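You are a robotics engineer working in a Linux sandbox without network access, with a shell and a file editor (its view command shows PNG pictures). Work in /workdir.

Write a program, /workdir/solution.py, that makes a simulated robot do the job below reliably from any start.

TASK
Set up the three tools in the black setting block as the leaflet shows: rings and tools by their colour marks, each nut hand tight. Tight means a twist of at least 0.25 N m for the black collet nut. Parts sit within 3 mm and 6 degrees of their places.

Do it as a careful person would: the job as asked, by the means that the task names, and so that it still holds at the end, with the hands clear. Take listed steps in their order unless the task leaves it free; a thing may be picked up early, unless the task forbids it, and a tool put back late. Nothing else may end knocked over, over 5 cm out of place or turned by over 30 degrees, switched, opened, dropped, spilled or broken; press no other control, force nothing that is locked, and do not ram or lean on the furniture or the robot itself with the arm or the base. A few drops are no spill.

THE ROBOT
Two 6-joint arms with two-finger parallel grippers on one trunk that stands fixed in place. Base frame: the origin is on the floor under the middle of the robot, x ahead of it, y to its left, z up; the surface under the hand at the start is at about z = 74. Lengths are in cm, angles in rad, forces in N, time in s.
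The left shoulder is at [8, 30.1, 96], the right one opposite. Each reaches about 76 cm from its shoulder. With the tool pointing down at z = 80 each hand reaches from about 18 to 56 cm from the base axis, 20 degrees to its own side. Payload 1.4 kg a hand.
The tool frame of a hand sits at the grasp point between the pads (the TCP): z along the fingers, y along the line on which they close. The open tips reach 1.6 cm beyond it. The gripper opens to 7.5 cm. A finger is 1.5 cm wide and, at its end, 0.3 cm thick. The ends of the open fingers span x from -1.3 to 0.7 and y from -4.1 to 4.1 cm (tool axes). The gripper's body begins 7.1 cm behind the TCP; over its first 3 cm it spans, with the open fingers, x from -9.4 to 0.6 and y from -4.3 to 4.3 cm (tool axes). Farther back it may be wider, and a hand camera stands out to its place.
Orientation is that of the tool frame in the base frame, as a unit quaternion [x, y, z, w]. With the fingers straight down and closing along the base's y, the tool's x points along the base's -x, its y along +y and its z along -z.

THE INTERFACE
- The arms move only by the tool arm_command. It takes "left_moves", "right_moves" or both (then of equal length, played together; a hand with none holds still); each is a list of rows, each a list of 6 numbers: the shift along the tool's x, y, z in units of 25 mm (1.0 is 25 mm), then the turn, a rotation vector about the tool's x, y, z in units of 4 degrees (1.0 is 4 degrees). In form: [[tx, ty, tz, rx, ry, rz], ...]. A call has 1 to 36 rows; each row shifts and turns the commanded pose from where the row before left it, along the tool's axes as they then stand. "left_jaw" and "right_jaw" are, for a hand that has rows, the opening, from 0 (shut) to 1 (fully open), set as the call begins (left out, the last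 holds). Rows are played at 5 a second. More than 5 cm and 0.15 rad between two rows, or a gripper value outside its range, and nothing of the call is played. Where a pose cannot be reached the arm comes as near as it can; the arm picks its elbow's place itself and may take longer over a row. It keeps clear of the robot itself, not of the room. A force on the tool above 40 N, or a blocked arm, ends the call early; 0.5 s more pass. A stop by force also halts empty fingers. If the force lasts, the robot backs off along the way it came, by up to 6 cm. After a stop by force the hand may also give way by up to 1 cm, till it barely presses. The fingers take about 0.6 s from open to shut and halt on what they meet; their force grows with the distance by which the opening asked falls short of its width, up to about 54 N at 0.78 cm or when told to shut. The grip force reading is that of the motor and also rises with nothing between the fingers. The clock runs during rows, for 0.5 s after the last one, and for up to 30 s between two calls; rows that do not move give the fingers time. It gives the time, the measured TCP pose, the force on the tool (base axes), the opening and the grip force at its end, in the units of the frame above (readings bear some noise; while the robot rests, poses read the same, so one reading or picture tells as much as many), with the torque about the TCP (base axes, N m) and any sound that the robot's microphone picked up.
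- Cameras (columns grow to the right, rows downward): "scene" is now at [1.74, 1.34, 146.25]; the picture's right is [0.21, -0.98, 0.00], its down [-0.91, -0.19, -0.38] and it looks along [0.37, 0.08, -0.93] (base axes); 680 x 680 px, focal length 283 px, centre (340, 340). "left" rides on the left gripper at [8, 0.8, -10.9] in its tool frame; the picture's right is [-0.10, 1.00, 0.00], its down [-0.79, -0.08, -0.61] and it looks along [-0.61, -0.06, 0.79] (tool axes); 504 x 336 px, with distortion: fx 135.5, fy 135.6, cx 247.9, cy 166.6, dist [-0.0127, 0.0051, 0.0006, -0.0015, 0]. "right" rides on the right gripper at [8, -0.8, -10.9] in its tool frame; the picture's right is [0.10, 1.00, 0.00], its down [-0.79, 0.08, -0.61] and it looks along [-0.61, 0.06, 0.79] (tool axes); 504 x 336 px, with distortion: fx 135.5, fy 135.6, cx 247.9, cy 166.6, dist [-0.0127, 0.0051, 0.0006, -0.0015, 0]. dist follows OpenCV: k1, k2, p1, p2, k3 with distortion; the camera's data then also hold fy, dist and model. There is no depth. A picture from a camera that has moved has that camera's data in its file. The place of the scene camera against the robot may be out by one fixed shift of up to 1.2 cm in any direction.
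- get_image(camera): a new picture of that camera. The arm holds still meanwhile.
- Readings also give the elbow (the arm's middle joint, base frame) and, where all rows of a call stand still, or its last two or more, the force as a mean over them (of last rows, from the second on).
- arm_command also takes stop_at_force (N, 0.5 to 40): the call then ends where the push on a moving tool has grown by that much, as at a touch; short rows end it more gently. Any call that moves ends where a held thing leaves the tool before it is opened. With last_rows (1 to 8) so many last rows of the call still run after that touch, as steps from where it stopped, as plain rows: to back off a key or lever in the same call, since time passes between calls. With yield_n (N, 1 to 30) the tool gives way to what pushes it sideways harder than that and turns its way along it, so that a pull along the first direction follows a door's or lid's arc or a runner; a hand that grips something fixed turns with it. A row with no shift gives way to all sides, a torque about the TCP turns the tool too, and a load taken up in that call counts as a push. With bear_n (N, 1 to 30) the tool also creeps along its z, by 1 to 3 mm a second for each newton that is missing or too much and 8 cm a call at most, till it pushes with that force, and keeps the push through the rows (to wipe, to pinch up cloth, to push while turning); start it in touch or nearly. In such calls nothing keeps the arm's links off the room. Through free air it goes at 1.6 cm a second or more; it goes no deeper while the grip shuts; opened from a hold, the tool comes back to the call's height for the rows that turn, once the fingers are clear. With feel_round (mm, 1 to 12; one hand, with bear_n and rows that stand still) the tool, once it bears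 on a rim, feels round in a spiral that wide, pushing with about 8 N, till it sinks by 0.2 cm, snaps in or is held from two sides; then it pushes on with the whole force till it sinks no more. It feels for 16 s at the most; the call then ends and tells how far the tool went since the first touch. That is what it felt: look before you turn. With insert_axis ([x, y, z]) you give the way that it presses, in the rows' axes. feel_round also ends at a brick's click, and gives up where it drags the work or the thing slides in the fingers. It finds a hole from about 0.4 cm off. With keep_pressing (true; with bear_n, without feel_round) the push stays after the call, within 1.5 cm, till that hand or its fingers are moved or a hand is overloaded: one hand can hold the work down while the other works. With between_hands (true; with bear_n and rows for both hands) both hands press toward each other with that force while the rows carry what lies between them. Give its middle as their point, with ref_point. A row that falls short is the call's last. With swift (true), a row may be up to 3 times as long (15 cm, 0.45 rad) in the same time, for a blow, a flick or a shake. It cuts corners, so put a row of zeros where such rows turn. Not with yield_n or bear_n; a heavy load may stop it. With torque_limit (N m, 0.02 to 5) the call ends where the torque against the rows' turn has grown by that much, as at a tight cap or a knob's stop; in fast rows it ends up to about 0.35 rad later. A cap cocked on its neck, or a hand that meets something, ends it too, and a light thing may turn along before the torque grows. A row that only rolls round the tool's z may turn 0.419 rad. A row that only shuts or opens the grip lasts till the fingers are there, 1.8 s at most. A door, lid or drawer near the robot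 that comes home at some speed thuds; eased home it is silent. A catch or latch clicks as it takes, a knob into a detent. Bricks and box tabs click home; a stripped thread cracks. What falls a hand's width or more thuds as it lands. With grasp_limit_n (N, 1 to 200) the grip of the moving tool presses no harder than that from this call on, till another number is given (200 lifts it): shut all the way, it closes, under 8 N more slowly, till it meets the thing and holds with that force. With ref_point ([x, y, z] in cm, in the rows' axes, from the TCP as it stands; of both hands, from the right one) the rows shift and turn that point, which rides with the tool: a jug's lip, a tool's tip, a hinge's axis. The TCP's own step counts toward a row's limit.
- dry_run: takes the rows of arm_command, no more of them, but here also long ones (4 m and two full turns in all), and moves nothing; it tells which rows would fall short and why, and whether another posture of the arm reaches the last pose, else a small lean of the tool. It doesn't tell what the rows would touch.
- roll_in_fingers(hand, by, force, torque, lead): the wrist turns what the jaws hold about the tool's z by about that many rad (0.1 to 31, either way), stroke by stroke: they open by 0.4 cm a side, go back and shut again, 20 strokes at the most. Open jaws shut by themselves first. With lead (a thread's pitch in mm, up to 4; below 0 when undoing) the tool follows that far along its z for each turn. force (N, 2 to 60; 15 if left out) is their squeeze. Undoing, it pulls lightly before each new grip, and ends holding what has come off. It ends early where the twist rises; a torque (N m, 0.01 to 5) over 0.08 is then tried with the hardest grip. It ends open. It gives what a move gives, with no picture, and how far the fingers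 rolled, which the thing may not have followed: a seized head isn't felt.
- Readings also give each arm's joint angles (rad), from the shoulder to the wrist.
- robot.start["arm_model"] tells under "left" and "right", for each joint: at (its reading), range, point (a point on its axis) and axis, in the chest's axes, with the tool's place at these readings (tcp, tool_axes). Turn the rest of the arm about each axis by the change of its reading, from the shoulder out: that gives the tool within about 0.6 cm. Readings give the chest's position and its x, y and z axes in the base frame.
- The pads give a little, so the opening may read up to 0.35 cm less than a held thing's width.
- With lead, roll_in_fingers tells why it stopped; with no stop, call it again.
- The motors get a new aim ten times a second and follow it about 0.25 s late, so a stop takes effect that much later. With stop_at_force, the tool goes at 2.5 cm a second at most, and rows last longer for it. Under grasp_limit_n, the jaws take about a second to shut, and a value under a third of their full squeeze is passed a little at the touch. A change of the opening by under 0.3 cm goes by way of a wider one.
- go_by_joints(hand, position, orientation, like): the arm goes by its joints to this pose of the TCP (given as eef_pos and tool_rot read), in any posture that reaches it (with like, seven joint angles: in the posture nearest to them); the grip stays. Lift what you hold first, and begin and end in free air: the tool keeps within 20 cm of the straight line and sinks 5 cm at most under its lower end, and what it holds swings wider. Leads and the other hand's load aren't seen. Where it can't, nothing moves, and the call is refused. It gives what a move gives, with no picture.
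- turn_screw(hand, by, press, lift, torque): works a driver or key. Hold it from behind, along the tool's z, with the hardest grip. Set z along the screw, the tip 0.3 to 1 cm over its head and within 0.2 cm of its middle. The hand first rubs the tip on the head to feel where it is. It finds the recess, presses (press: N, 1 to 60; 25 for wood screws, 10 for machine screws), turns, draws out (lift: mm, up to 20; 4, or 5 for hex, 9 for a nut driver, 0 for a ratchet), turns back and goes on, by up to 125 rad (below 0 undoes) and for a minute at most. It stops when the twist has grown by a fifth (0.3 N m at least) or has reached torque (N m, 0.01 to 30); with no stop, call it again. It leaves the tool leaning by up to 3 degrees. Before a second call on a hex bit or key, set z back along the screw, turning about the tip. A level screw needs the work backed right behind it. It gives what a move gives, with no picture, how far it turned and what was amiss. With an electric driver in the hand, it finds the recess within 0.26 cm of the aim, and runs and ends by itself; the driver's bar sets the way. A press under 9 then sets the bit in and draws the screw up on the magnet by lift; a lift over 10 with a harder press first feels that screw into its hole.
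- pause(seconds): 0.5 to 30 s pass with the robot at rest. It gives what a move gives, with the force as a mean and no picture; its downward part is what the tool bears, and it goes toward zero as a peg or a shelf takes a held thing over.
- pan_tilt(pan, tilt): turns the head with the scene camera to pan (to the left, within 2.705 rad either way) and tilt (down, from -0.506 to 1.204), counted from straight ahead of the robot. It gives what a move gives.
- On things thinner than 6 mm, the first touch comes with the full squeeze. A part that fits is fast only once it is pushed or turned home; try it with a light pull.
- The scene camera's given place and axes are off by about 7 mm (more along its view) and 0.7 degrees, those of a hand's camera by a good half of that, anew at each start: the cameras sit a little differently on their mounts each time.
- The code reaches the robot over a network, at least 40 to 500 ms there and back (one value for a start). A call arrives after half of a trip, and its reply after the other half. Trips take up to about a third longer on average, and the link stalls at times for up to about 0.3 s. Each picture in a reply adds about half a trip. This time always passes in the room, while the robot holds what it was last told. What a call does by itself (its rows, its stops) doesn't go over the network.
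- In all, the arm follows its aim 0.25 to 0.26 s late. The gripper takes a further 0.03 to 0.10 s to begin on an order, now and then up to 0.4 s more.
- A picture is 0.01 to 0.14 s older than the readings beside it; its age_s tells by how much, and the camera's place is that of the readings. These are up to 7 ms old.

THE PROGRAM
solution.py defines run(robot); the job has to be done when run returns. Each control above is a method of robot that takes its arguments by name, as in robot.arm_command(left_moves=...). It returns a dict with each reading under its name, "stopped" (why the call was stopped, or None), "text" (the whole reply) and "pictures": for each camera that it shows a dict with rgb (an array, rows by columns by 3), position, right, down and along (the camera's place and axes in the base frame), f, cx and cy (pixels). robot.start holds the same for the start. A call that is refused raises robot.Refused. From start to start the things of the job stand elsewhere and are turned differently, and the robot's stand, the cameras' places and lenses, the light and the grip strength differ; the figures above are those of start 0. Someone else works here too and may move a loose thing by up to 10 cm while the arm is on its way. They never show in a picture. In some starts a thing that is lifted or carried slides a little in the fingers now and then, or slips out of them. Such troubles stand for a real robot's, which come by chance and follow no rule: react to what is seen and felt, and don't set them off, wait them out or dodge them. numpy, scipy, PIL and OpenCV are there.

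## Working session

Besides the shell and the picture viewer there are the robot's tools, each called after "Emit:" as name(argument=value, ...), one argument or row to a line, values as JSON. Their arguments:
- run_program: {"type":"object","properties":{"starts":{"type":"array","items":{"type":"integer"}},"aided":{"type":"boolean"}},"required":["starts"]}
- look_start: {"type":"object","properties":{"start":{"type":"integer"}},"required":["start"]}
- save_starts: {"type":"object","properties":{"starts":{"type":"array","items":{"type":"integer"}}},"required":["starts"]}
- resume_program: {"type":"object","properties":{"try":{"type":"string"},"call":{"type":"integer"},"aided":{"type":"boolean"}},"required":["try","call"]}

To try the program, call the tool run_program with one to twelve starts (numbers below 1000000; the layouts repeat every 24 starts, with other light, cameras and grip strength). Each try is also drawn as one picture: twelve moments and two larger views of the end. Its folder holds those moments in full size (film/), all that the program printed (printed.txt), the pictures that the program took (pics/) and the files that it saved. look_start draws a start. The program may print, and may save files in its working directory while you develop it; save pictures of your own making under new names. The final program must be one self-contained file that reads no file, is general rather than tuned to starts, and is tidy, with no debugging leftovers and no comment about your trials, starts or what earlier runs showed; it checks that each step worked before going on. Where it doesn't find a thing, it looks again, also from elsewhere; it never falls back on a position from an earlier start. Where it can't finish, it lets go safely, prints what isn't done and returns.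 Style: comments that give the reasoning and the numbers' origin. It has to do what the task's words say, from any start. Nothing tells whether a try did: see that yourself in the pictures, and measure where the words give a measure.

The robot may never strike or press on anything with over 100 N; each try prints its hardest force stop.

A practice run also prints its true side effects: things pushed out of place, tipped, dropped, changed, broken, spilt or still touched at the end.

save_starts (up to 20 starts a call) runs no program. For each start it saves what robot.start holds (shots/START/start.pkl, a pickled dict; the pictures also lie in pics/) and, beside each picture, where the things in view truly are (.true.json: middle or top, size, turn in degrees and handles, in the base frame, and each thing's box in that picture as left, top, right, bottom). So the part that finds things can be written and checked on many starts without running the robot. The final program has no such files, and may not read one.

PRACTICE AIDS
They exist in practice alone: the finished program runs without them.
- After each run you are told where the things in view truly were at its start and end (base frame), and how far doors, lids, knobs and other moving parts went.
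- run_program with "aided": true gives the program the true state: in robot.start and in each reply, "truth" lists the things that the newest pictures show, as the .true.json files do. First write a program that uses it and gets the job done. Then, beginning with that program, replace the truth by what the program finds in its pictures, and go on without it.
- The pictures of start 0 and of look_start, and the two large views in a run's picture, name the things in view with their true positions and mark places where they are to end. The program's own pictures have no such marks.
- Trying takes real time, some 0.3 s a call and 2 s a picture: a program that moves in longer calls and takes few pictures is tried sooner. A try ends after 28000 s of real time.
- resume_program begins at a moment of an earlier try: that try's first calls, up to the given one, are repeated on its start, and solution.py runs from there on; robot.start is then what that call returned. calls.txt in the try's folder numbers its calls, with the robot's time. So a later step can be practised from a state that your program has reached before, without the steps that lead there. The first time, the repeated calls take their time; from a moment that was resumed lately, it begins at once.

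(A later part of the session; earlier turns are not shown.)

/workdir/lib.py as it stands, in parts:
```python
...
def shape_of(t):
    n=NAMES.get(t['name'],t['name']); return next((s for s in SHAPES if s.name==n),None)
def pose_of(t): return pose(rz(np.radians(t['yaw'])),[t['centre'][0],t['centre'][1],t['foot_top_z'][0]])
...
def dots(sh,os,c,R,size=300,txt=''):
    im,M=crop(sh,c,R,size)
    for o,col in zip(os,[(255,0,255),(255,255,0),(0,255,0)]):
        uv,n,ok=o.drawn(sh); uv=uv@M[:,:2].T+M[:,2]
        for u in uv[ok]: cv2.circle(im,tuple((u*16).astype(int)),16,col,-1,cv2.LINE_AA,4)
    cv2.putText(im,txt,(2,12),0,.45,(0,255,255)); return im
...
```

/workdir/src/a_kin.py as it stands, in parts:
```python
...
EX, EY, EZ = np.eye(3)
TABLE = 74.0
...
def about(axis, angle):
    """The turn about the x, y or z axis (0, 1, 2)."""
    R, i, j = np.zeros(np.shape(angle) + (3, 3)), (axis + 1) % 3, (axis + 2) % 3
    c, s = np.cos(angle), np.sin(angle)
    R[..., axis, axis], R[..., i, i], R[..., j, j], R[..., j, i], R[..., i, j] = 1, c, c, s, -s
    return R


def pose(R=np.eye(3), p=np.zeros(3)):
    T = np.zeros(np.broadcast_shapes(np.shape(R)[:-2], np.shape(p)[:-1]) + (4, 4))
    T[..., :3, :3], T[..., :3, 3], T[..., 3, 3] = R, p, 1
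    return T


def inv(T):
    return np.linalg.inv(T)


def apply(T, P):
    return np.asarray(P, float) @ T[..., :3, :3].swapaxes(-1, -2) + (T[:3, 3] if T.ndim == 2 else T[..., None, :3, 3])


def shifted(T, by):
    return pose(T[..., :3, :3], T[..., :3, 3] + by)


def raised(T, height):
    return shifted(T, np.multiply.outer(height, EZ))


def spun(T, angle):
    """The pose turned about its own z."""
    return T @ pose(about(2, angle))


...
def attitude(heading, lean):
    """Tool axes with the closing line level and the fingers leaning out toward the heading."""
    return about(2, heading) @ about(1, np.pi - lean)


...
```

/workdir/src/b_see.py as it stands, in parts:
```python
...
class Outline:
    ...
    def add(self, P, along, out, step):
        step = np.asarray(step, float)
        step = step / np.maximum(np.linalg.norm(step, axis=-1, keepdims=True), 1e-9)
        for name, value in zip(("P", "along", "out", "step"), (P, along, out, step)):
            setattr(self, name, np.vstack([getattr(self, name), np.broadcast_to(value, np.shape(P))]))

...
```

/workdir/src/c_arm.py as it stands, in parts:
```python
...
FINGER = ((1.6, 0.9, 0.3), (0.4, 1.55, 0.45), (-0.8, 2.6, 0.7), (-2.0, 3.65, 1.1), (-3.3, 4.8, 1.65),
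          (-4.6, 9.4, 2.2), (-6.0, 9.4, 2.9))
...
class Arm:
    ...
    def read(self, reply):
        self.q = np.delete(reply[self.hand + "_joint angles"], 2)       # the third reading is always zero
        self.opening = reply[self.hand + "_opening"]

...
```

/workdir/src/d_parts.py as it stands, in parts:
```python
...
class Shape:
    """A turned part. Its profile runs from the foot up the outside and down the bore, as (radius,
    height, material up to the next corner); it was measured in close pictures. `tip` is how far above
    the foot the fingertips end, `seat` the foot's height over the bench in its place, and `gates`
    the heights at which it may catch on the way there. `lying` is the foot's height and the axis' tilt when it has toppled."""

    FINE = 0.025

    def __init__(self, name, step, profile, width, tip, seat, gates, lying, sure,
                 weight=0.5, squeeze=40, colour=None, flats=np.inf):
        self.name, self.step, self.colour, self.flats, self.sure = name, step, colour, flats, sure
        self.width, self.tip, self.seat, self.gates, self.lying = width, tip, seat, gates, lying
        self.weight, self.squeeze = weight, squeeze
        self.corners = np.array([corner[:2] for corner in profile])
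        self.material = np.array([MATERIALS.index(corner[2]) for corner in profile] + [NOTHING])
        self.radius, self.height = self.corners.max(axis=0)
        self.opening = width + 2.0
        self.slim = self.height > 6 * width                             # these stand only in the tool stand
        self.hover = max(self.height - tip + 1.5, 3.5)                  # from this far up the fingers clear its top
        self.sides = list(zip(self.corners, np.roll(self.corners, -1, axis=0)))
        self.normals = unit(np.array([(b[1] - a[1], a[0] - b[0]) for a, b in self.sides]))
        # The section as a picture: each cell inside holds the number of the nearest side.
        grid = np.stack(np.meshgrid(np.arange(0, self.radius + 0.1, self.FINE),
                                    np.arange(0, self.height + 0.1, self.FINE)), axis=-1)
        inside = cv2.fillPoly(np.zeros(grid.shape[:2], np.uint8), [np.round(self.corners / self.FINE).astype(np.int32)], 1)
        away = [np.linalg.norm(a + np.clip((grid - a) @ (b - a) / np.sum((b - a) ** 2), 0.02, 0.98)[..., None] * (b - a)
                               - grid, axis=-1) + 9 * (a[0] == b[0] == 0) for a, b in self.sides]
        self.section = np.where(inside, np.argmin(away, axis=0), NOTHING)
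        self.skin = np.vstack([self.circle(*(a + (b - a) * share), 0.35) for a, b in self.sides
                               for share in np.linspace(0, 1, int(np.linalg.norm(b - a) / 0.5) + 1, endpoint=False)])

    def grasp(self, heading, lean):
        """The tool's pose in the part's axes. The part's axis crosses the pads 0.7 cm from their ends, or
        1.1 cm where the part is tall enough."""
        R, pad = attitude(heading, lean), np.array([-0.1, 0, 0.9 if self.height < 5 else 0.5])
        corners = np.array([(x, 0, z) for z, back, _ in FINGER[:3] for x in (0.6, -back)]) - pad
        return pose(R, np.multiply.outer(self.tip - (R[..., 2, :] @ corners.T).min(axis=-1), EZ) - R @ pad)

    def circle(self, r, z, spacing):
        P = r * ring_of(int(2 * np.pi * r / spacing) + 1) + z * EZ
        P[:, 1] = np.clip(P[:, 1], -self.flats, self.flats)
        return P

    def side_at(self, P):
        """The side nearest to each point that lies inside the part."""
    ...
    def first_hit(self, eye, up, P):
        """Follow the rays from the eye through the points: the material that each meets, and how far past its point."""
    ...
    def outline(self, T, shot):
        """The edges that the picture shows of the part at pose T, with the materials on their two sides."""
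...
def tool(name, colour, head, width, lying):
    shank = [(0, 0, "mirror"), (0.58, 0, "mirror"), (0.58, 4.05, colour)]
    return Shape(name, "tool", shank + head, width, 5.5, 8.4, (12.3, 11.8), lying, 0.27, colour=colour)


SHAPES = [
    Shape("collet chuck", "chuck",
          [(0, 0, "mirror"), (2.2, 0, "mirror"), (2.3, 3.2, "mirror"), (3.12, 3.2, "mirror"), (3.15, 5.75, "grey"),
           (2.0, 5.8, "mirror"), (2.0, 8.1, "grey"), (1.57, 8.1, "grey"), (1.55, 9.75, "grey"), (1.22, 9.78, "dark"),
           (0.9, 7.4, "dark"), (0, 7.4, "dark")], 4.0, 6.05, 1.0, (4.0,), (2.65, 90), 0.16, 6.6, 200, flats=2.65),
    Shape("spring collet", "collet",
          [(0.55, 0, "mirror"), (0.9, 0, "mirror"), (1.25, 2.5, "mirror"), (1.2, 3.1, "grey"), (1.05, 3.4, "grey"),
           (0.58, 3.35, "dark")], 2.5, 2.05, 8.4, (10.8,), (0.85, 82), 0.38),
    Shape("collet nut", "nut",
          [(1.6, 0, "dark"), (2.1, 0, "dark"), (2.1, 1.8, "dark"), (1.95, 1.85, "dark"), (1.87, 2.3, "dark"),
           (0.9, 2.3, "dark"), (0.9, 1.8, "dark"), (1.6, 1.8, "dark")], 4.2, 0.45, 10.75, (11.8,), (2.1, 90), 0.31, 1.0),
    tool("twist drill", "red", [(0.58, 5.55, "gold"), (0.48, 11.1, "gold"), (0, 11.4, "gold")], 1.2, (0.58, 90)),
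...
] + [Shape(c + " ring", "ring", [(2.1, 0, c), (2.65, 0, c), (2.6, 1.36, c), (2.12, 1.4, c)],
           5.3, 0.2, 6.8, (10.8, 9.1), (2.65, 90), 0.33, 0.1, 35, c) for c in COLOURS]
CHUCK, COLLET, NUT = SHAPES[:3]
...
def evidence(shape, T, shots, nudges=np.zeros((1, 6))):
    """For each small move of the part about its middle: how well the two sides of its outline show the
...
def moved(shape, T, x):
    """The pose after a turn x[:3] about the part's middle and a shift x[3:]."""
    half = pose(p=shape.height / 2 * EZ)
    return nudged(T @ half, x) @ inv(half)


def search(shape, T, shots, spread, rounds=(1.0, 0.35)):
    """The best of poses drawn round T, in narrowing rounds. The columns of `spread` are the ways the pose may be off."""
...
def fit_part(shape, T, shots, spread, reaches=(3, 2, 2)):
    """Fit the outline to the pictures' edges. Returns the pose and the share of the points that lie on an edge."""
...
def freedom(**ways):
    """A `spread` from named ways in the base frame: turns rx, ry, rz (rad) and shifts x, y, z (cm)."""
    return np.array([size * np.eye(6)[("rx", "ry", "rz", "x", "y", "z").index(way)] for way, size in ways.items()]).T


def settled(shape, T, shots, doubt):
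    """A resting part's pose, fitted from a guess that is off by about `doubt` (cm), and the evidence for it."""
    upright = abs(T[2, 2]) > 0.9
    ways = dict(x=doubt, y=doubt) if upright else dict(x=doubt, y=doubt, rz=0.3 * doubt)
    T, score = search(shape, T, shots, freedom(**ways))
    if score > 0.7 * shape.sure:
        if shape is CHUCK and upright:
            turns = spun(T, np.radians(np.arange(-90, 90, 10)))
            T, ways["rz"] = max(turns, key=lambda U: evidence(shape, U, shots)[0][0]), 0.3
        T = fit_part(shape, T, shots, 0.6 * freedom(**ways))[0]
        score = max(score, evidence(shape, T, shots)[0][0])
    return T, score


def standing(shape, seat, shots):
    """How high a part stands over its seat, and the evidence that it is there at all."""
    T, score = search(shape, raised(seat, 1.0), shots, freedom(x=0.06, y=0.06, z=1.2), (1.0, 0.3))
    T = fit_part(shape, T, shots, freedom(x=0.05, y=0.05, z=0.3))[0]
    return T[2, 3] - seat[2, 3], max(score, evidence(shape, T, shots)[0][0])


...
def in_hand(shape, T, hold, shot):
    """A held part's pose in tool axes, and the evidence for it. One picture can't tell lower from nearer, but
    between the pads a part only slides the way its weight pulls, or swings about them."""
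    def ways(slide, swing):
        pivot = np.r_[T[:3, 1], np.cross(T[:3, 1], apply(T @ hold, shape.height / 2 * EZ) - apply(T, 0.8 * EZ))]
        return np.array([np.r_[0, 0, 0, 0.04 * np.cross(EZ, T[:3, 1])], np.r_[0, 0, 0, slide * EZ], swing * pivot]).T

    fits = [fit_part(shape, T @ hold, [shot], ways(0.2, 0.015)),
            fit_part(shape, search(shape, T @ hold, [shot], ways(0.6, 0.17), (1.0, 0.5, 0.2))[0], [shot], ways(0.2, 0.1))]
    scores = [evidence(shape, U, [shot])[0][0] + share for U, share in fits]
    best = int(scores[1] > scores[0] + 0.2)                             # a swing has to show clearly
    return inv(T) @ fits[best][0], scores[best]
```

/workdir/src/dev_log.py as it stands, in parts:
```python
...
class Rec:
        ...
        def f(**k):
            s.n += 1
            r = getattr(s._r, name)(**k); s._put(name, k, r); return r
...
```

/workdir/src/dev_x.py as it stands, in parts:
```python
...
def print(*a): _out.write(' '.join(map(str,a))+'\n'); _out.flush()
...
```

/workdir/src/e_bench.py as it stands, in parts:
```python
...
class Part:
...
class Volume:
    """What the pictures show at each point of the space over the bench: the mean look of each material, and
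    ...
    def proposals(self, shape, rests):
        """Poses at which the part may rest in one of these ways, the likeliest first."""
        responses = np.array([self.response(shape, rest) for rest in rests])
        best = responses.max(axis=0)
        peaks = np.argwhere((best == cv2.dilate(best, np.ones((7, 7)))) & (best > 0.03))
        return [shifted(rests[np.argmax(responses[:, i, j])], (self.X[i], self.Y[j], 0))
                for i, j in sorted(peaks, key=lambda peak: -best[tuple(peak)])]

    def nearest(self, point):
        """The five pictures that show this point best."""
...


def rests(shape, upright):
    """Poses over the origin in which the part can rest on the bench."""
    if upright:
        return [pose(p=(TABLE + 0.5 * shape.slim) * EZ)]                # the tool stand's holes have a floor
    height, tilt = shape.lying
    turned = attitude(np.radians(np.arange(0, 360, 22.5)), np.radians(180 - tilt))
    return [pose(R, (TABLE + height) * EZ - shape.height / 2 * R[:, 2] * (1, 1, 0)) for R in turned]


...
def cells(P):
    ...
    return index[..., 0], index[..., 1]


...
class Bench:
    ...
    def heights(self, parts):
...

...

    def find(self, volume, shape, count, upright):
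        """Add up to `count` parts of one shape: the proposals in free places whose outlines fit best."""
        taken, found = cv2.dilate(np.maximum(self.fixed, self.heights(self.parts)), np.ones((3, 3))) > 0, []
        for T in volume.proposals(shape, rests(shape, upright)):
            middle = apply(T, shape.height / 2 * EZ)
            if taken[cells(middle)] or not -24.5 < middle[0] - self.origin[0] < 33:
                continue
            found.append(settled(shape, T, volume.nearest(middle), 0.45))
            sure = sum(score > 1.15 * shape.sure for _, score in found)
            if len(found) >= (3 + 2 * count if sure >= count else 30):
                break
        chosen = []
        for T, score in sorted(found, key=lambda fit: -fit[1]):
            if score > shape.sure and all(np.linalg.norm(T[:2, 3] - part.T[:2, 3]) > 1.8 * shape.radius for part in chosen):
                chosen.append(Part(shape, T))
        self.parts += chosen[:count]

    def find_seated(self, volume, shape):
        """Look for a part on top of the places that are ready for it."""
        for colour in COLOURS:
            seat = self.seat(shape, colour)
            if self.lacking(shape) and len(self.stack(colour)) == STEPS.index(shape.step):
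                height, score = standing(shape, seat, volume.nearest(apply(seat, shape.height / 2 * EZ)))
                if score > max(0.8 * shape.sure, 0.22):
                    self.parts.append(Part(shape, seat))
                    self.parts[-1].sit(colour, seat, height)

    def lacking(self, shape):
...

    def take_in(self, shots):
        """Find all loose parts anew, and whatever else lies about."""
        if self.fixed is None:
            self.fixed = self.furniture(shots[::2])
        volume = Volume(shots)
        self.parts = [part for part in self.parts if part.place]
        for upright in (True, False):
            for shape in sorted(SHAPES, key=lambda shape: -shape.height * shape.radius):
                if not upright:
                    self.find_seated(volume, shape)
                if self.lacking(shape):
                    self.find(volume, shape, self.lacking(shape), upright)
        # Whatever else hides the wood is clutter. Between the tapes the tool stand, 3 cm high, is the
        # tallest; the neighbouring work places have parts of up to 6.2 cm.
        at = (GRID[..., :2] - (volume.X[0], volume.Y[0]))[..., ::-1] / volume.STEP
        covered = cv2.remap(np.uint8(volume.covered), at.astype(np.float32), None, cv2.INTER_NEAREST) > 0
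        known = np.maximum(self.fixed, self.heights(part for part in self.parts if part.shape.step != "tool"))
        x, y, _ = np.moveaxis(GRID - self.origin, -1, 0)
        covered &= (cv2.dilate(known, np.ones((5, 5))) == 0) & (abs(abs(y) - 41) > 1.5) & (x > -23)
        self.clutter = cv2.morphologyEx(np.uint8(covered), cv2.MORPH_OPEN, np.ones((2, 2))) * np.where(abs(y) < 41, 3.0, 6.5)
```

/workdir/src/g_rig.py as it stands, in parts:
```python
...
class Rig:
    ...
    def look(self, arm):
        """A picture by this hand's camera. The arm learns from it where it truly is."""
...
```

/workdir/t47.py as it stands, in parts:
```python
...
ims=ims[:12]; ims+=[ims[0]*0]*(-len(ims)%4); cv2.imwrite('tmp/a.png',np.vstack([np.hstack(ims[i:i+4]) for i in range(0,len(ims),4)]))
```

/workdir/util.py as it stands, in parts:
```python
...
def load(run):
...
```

```bash
cd /workdir && cat > t48.py <<'E'
import sys,time
exec(open('lib.py').read())
np.set_printoptions(precision=2,suppress=True,linewidth=200)
D=pickle.load(open('tmp/top.pkl','rb'))
CHUCK.lying=(2.9,90)
def resp(self, shape, rest):
        material, depth = shape.first_hit(apply(inv(rest), (-25, 0, TABLE + 60)), rest[2, :3], shape.skin)
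        P, material = apply(rest, shape.skin[abs(depth) < 0.15]), material[abs(depth) < 0.15]
        total, kinds = 0.0, set(material[material > 0])
        if MODE and abs(rest[2,2])<.7: kinds={k for k in kinds if (material==k).mean()>.08}
        for kind in kinds:
            level = np.clip(P[material == kind, 2] - TABLE, 0, len(self.Z) - 1).astype(int)
            cell = np.round(P[material == kind, :2] / self.STEP).astype(int) + 16
            for z in set(level):
                kernel = np.zeros((33, 33), np.float32)
                np.add.at(kernel, tuple(cell[level == z].T), 1 / len(level) / len(kinds))
                total = total + cv2.filter2D(self.look[kind, z], -1, kernel)
        return total - cv2.GaussianBlur(total, (0, 0), 4.0)
Volume.response=resp
for idx in map(int,sys.argv[1:]):
    run,S,tr,origin,fixed,off=D[idx]
    for s in S: s.image=s.image.astype('f4'); s.materials=None; s.softened={}
    V=Volume(S); B=Bench(origin); B.fixed=fixed.astype('f4')
    B.parts=[Part(shape_of(t),shifted(pose_of(t),-off)) for t in tr if t['tilt']<10]
    taken=np.maximum(B.fixed,B.heights(B.parts))>0
    for shape in SHAPES:
        C=[np.array(t['centre'])-off for t in tr if shape_of(t) is shape and 30<t['tilt']<150 and t['centre'][2]>70]
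        if not C: continue
        out=[]
        for MODE in (0,1):
            P=[apply(T,shape.height/2*EZ) for T in V.proposals(shape,rests(shape,False))]
            P=[m for m in P if not taken[cells(m)] and -24.5<m[0]-origin[0]<33]
            out.append([next(('#%d d%.1f'%(k,np.linalg.norm((m-c)[:2])) for k,m in enumerate(P) if np.linalg.norm((m-c)[:2])<2.5),None) for c in C])
        print(idx,shape.name,*out)
    for s in S: s.materials=None; s.image=None
E
python3 t48.py 0 1 2 3 4 5 6 7 8; grep -ah -A4 "FETCH spring" runs/02*/out.txt | grep -a "lifted op" | awk '{print $5}' | sort | uniq -c | tr '\n' ' '
```

```text
0 collet chuck ['#14 d0.8'] ['#0 d0.4']
0 spring collet ['#0 d0.3', '#1 d0.3'] ['#0 d0.2', '#1 d0.4']
0 edge finder ['#0 d0.2'] ['#0 d0.2']
1 collet chuck ['#27 d0.3'] ['#0 d0.3']
1 spring collet ['#1 d0.3', '#2 d0.3'] ['#0 d0.3', '#2 d0.3']
1 edge finder ['#0 d0.2'] ['#0 d0.2']
2 collet chuck ['#27 d0.9'] ['#1 d0.9']
2 spring collet ['#0 d0.4'] ['#0 d0.4']
3 collet chuck ['#34 d0.9'] ['#3 d0.9']
3 spring collet ['#0 d0.4'] ['#0 d0.4']
4 collet chuck ['#0 d0.5'] ['#0 d0.4']
4 spring collet ['#0 d0.2'] ['#0 d0.2']
4 twist drill ['#0 d0.4'] ['#0 d0.4']
4 edge finder ['#1 d0.8'] ['#1 d0.8']
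5 collet chuck ['#7 d0.5'] ['#0 d0.4']
5 spring collet ['#0 d0.2'] ['#0 d0.2']
5 twist drill ['#2 d0.4'] ['#2 d0.4']
5 edge finder ['#1 d1.4'] ['#1 d1.4']
6 collet chuck ['#26 d0.6', '#33 d0.7'] ['#0 d0.4', '#1 d0.4']
6 spring collet ['#2 d0.2', '#0 d0.4'] ['#2 d0.2', '#0 d0.4']
6 twist drill [None] [None]
6 edge finder ['#0 d0.4'] ['#0 d0.4']
7 collet chuck ['#25 d0.6', '#35 d0.7'] ['#0 d0.4', '#2 d0.8']
7 spring collet ['#1 d0.2', '#0 d0.3'] ['#1 d0.2', '#0 d0.3']
7 twist drill ['#0 d0.2'] ['#0 d0.2']
7 edge finder ['#0 d0.3'] ['#0 d0.3']
8 countersink ['#0 d0.4'] ['#0 d0.4']
      1 2.30       2 2.31       1 2.33       4 2.34      11 2.35       3 2.36       5 2.37       9 2.38       2 2.39       1 2.40 
```

```bash
cd /workdir && python3 - <<'E'
import re
def sub(path, a, b, n=1):
    s=open(path).read(); assert s.count(a)==n,(path,a[:60],s.count(a)); open(path,'w').write(s.replace(a,b))
p='src/d_parts.py'
sub(p,'''    the heights at which it may catch on the way there. `lying` is the foot's height and the axis' tilt when it has toppled."""''',
'''    the heights at which it may catch on the way there. `lying` is for a part that has toppled: the height
    of its foot's middle, the tilt of its axis, and how far from the foot its widest part can be gripped.
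    `sure` is the evidence from which it counts as seen: between what it gives and what other things give."""''')
sub(p,'''        self.weight, self.squeeze = weight, squeeze
''','''        self.weight, self.squeeze = weight, squeeze                     # N
''')
sub(p,'''        self.hover = max(self.height - tip + 1.5, 3.5)                  # from this far up the fingers clear its top
''','''        self.hover = max(self.height - tip + 1.5, 3.5)                  # from this far up the fingers clear its top
        # The part's axis crosses the pads 0.7 cm from their ends, or 1.1 cm where the part is big enough.
        self.pad = np.array([-0.1, 0, 0.9 if self.height < 5 else 0.5])
        self.tips = np.array([(x, 0, z) for z, back, _ in FINGER[:3] for x in (0.6, -back)]) - self.pad
''')
s=open(p).read()
a=s.index('    def grasp(self, heading, lean):'); b=s.index('    def circle(self')
s=s[:a]+'''    def grasp(self, heading, lean):
        """The tool's pose in the axes of the standing part."""
        R = attitude(heading, lean)
        return pose(R, np.multiply.outer(self.tip - (R[..., 2, :] @ self.tips.T).min(axis=-1), EZ) - R @ self.pad)

    def side_grasp(self, R):
        """The tool's pose in the axes of the lying part, given its axes there. The fingertips end on the bench at most."""
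        height, tilt, waist = self.lying
        up = about(1, np.radians(tilt))[2]
        lowest = height + waist * up[2] + (up @ R @ self.tips.T).min(axis=-1)
        return pose(R, waist * EZ - R @ self.pad + np.multiply.outer(np.maximum(0.05 - lowest, 0), up))

'''+s[b:]
open(p,'w').write(s)
sub(p,'(12.3, 11.8), lying, 0.27','(11.8,), lying + (6.7,), 0.27')
sub(p,'(4.0,), (2.65, 90), 0.16','(4.0,), (2.9, 90, 4.5), 0.16')
sub(p,'(0.85, 82), 0.38','(0.85, 82, 2.9), 0.38')
sub(p,'(2.1, 90), 0.31','(2.1, 90, 1.2), 0.31')
sub(p,'(2.65, 90), 0.33','(2.65, 90, 0.7), 0.33')
s=open(p).read()
a=s.index('def settled('); b=s.index('def standing(')
s=s[:a]+'''def upright(T):
    return T[2, 2] > 0.7


def settled(shape, T, shots, doubt):
    """A resting part's pose, fitted from a guess that is off by about `doubt` (cm), and the evidence for it."""
    ways = dict(x=doubt, y=doubt) if upright(T) else dict(x=doubt, y=doubt, rz=0.3 * doubt)
    T, score = search(shape, T, shots, freedom(**ways))
    if score > 0.7 * shape.sure:
        if shape is CHUCK and upright(T):
            turns = spun(T, np.radians(np.arange(-90, 90, 10)))
            T, ways["rz"] = max(turns, key=lambda U: evidence(shape, U, shots)[0][0]), 0.3
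        T, share = fit_part(shape, T, shots, 0.6 * freedom(**ways))
        score = max(score, evidence(shape, T, shots)[0][0])
        if not upright(T):                    # only the finer edges tell its head from its foot
            score = (score + share) / 2
    return T, score


'''+s[b:]
a=s.index('    fits = [fit_part(shape, T @ hold')
s=s[:a]+'''    slid = search(shape, raised(T @ hold, -0.7), [shot], ways(0.5, 0.17), (1.0, 0.5, 0.2))[0]
    fits = [fit_part(shape, T @ hold, [shot], ways(0.2, 0.015)), fit_part(shape, slid, [shot], ways(0.2, 0.1))]
    scores = [evidence(shape, U, [shot])[0][0] + share for U, share in fits]
    risen = (apply(fits[1][0], shape.height / 2 * EZ) - apply(T @ hold, shape.height / 2 * EZ))[2] > 0.35
    best = int(scores[1] > scores[0] + 0.2 and not risen)               # a slide or swing has to show clearly
    return inv(T) @ fits[best][0], scores[best]
'''
open(p,'w').write(s)

p='src/e_bench.py'
sub(p,'''        total, kinds = 0.0, set(material[material > 0])
''','''        total, kinds = 0.0, {kind for kind in material[material > 0] if upright(rest) or np.mean(material == kind) > 0.08}
''')
sub(p,'''def rests(shape, upright):
    """Poses over the origin in which the part can rest on the bench."""
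    if upright:
        return [pose(p=(TABLE + 0.5 * shape.slim) * EZ)]                # the tool stand's holes have a floor
    height, tilt = shape.lying
''','''def rests(shape, toppled):
    """Poses over the origin in which the part can rest on the bench."""
    if not toppled:
        return [pose(p=(TABLE + 0.5 * shape.slim) * EZ)]                # the tool stand's holes have a floor
    height, tilt, _ = shape.lying
''')
s=open(p).read()
a=s.index('    def find(self, volume'); b=s.index('    def find_seated(')
s=s[:a]+'''    def find(self, volume, shape, count, toppled):
        """Add up to `count` parts of one shape: the proposals in free places whose outlines fit best.
        Nothing lies toppled at first, so what was clutter then is no such part now."""
        taken, found = np.maximum(self.fixed, self.heights(self.parts)), []
        taken = np.maximum(taken, self.first_clutter) if toppled else cv2.dilate(taken, np.ones((3, 3)))
        for T in volume.proposals(shape, rests(shape, toppled)):
            middle = apply(T, shape.height / 2 * EZ)
            if taken[cells(middle)] or not -24.5 < middle[0] - self.origin[0] < 33:
                continue
            ways_round = [T, moved(shape, T, np.r_[np.pi * EZ, 0, 0, 0])] if toppled else [T]
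            found.append(max((settled(shape, U, volume.nearest(middle), 0.45) for U in ways_round), key=lambda fit: fit[1]))
            sure = sum(score > 1.15 * shape.sure for _, score in found)
            if len(found) >= (3 + 2 * count if sure >= count else 30):
                break
        chosen = []
        for T, score in sorted(found, key=lambda fit: -fit[1]):
            if score > shape.sure and all(np.linalg.norm(T[:2, 3] - part.T[:2, 3]) > 1.8 * shape.radius for part in chosen):
                chosen.append(Part(shape, T))
        self.parts += chosen[:count]

'''+s[b:]
open(p,'w').write(s)
sub(p,'''        for upright in (True, False):
''','''        for toppled in (False, True):
''')
sub(p,'''                if not upright:
                    self.find_seated''','''                if toppled:
                    self.find_seated''')
sub(p,'self.lacking(shape), upright)','self.lacking(shape), toppled)')
E
cat > t49.py <<'E'
import sys,time
exec(open('lib.py').read())
np.set_printoptions(precision=2,suppress=True,linewidth=200)
D=pickle.load(open('tmp/top.pkl','rb')); ims=[]
for idx in map(int,sys.argv[1:]):
    run,S,tr,origin,fixed,off=D[idx]
    for s in S: s.image=s.image.astype('f4'); s.materials=None; s.softened={}
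    V=Volume(S); B=Bench(origin); B.fixed=fixed.astype('f4')
    B.parts=[Part(shape_of(t),shifted(pose_of(t),-off)) for t in tr if t['tilt']<10]
    taken=np.maximum(B.fixed,B.heights(B.parts))>0
    for shape in SHAPES:
        C=[np.array(t['centre'])-off for t in tr if shape_of(t) is shape and 30<t['tilt']<150 and t['centre'][2]>70]
        I=[np.array(t['centre'])-off for t in tr if shape_of(t) is shape and t['tilt']>150]
        for c in I:
            N=V.nearest(c); U,sc=settled(shape,pose(p=np.r_[c[:2],74]),N,.3); F=pose(about(0,np.pi),np.r_[c[:2],77.4]); print(idx,'inverted as upright %.2f, as inverted %.2f'%(sc,search(shape,F,N,freedom(x=.3,y=.3))[1]))
        if not C: continue
        t0=time.time(); P=[T for T in V.proposals(shape,rests(shape,True)) if not taken[cells(apply(T,shape.height/2*EZ))] and -24.5<apply(T,shape.height/2*EZ)[0]-origin[0]<33][:6]; res=[]
        for k,T in enumerate(P):
            N=V.nearest(apply(T,shape.height/2*EZ)); F=sorted((settled(shape,U,N,.45) for U in (T,moved(shape,T,np.r_[np.pi*EZ,0,0,0]))),key=lambda f:-f[1]); U,sc=F[0]; m=apply(U,shape.height/2*EZ)
            res.append((k,sc,F[1][1],min(np.linalg.norm((m-c)[:2]) for c in C),U,m))
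        print(idx,shape.name,len(C),['#%d %.2f/%.2f d%.1f'%r[:4] for r in res if r[3]<2.5],'false',['%.2f y%.0f'%(r[1],r[5][1]-origin[1]) for r in sorted(res,key=lambda r:-r[1]) if r[3]>=2.5][:2],'%.0fs'%(time.time()-t0))
        if shape is COLLET:
          for c in C:
            r=max([r for r in res if np.linalg.norm(r[5]-c)<3],key=lambda r:r[1],default=None); sh=V.nearest(c)[0]
            ims.append(dots(sh,[shape.outline(r[4],sh)[0]] if r else [],c,shape.height*.7+1,200,'%d %.2f'%(idx,r[1] if r else 0)))
    for s in S: s.materials=None; s.image=None
ims+=[ims[0]*0]*(-len(ims)%6); cv2.imwrite('tmp/a%s.png'%sys.argv[1],np.vstack([np.hstack(ims[i:i+6]) for i in range(0,len(ims),6)]))
E
export OMP_NUM_THREADS=1; (python3 t49.py 0 1 2 3 8 > tmp/o1 2>&1 &  python3 t49.py 4 5 6 7 > tmp/o2 2>&1; wait); cat tmp/o1 tmp/o2
```

```text
0 collet chuck 1 ['#0 0.40/0.34 d0.2'] false ['0.29 y-44', '0.28 y70'] 2s
0 spring collet 2 ['#0 0.68/0.39 d0.0', '#1 0.60/0.36 d0.2'] false ['0.42 y-48', '0.41 y-49'] 1s
0 edge finder 1 ['#0 0.59/0.30 d0.1'] false ['0.18 y71', '0.17 y70'] 1s
1 collet chuck 1 ['#0 0.38/0.34 d0.1'] false ['0.27 y73', '0.25 y-44'] 2s
1 spring collet 2 ['#0 0.73/0.43 d0.0', '#2 0.61/0.38 d0.1'] false ['0.48 y74', '0.43 y68'] 1s
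1 edge finder 1 ['#0 0.60/0.32 d0.1'] false ['0.33 y69', '0.31 y71'] 1s
2 collet chuck 1 ['#1 0.42/0.26 d0.2'] false ['0.31 y61', '0.29 y38'] 2s
2 inverted as upright 0.60, as inverted 0.92
2 spring collet 1 ['#0 0.64/0.36 d0.0'] false ['0.46 y-50', '0.40 y41'] 1s
3 collet chuck 1 ['#3 0.36/0.26 d0.1'] false ['0.36 y63', '0.30 y37'] 2s
3 inverted as upright 0.49, as inverted 0.74
3 spring collet 1 ['#0 0.62/0.34 d0.1'] false ['0.44 y42', '0.43 y-48'] 1s
8 countersink 1 ['#0 0.47/0.13 d0.0'] false ['0.17 y65', '0.15 y3'] 1s
4 collet chuck 1 ['#0 0.48/0.33 d0.1'] false ['0.30 y50', '0.27 y56'] 2s
4 inverted as upright 0.52, as inverted 0.86
4 spring collet 1 ['#0 0.60/0.40 d0.3'] false ['0.45 y56', '0.38 y-49'] 1s
4 twist drill 1 ['#0 0.55/0.08 d0.0'] false ['0.33 y47', '0.32 y41'] 1s
4 edge finder 1 ['#1 0.33/0.07 d1.3'] false ['0.14 y-15', '0.13 y-48'] 1s
5 collet chuck 1 ['#0 0.46/0.30 d0.0'] false ['0.29 y50', '0.29 y-74'] 2s
5 inverted as upright 0.45, as inverted 0.74
5 spring collet 1 ['#0 0.66/0.40 d0.2'] false ['0.35 y-48', '0.35 y-47'] 1s
5 twist drill 1 ['#2 0.51/0.06 d0.2'] false ['0.33 y41', '0.32 y40'] 1s
5 edge finder 1 ['#1 0.14/0.06 d1.7'] false ['0.37 y53', '0.15 y29'] 1s
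6 collet chuck 2 ['#0 0.43/0.33 d0.3', '#1 0.47/0.41 d0.1'] false ['0.30 y83', '0.25 y-46'] 3s
6 spring collet 2 ['#0 0.57/0.50 d0.0', '#2 0.61/0.43 d0.1'] false ['0.46 y-47', '0.40 y77'] 1s
6 twist drill 1 [] false ['0.35 y-37', '0.32 y-37'] 1s
6 edge finder 1 ['#0 0.53/0.32 d0.1'] false ['0.35 y-36', '0.30 y71'] 1s
7 collet chuck 2 ['#0 0.45/0.33 d0.1', '#2 0.41/0.35 d0.2'] false ['0.28 y-47', '0.27 y83'] 3s
7 spring collet 2 ['#0 0.54/0.42 d0.0', '#1 0.63/0.38 d0.1'] false ['0.42 y-47', '0.37 y-50'] 1s
7 twist drill 1 ['#0 0.47/0.12 d0.1'] false ['0.19 y-40', '0.16 y79'] 1s
7 edge finder 1 ['#0 0.50/0.32 d0.0'] false ['0.35 y70', '0.33 y85'] 1s
```

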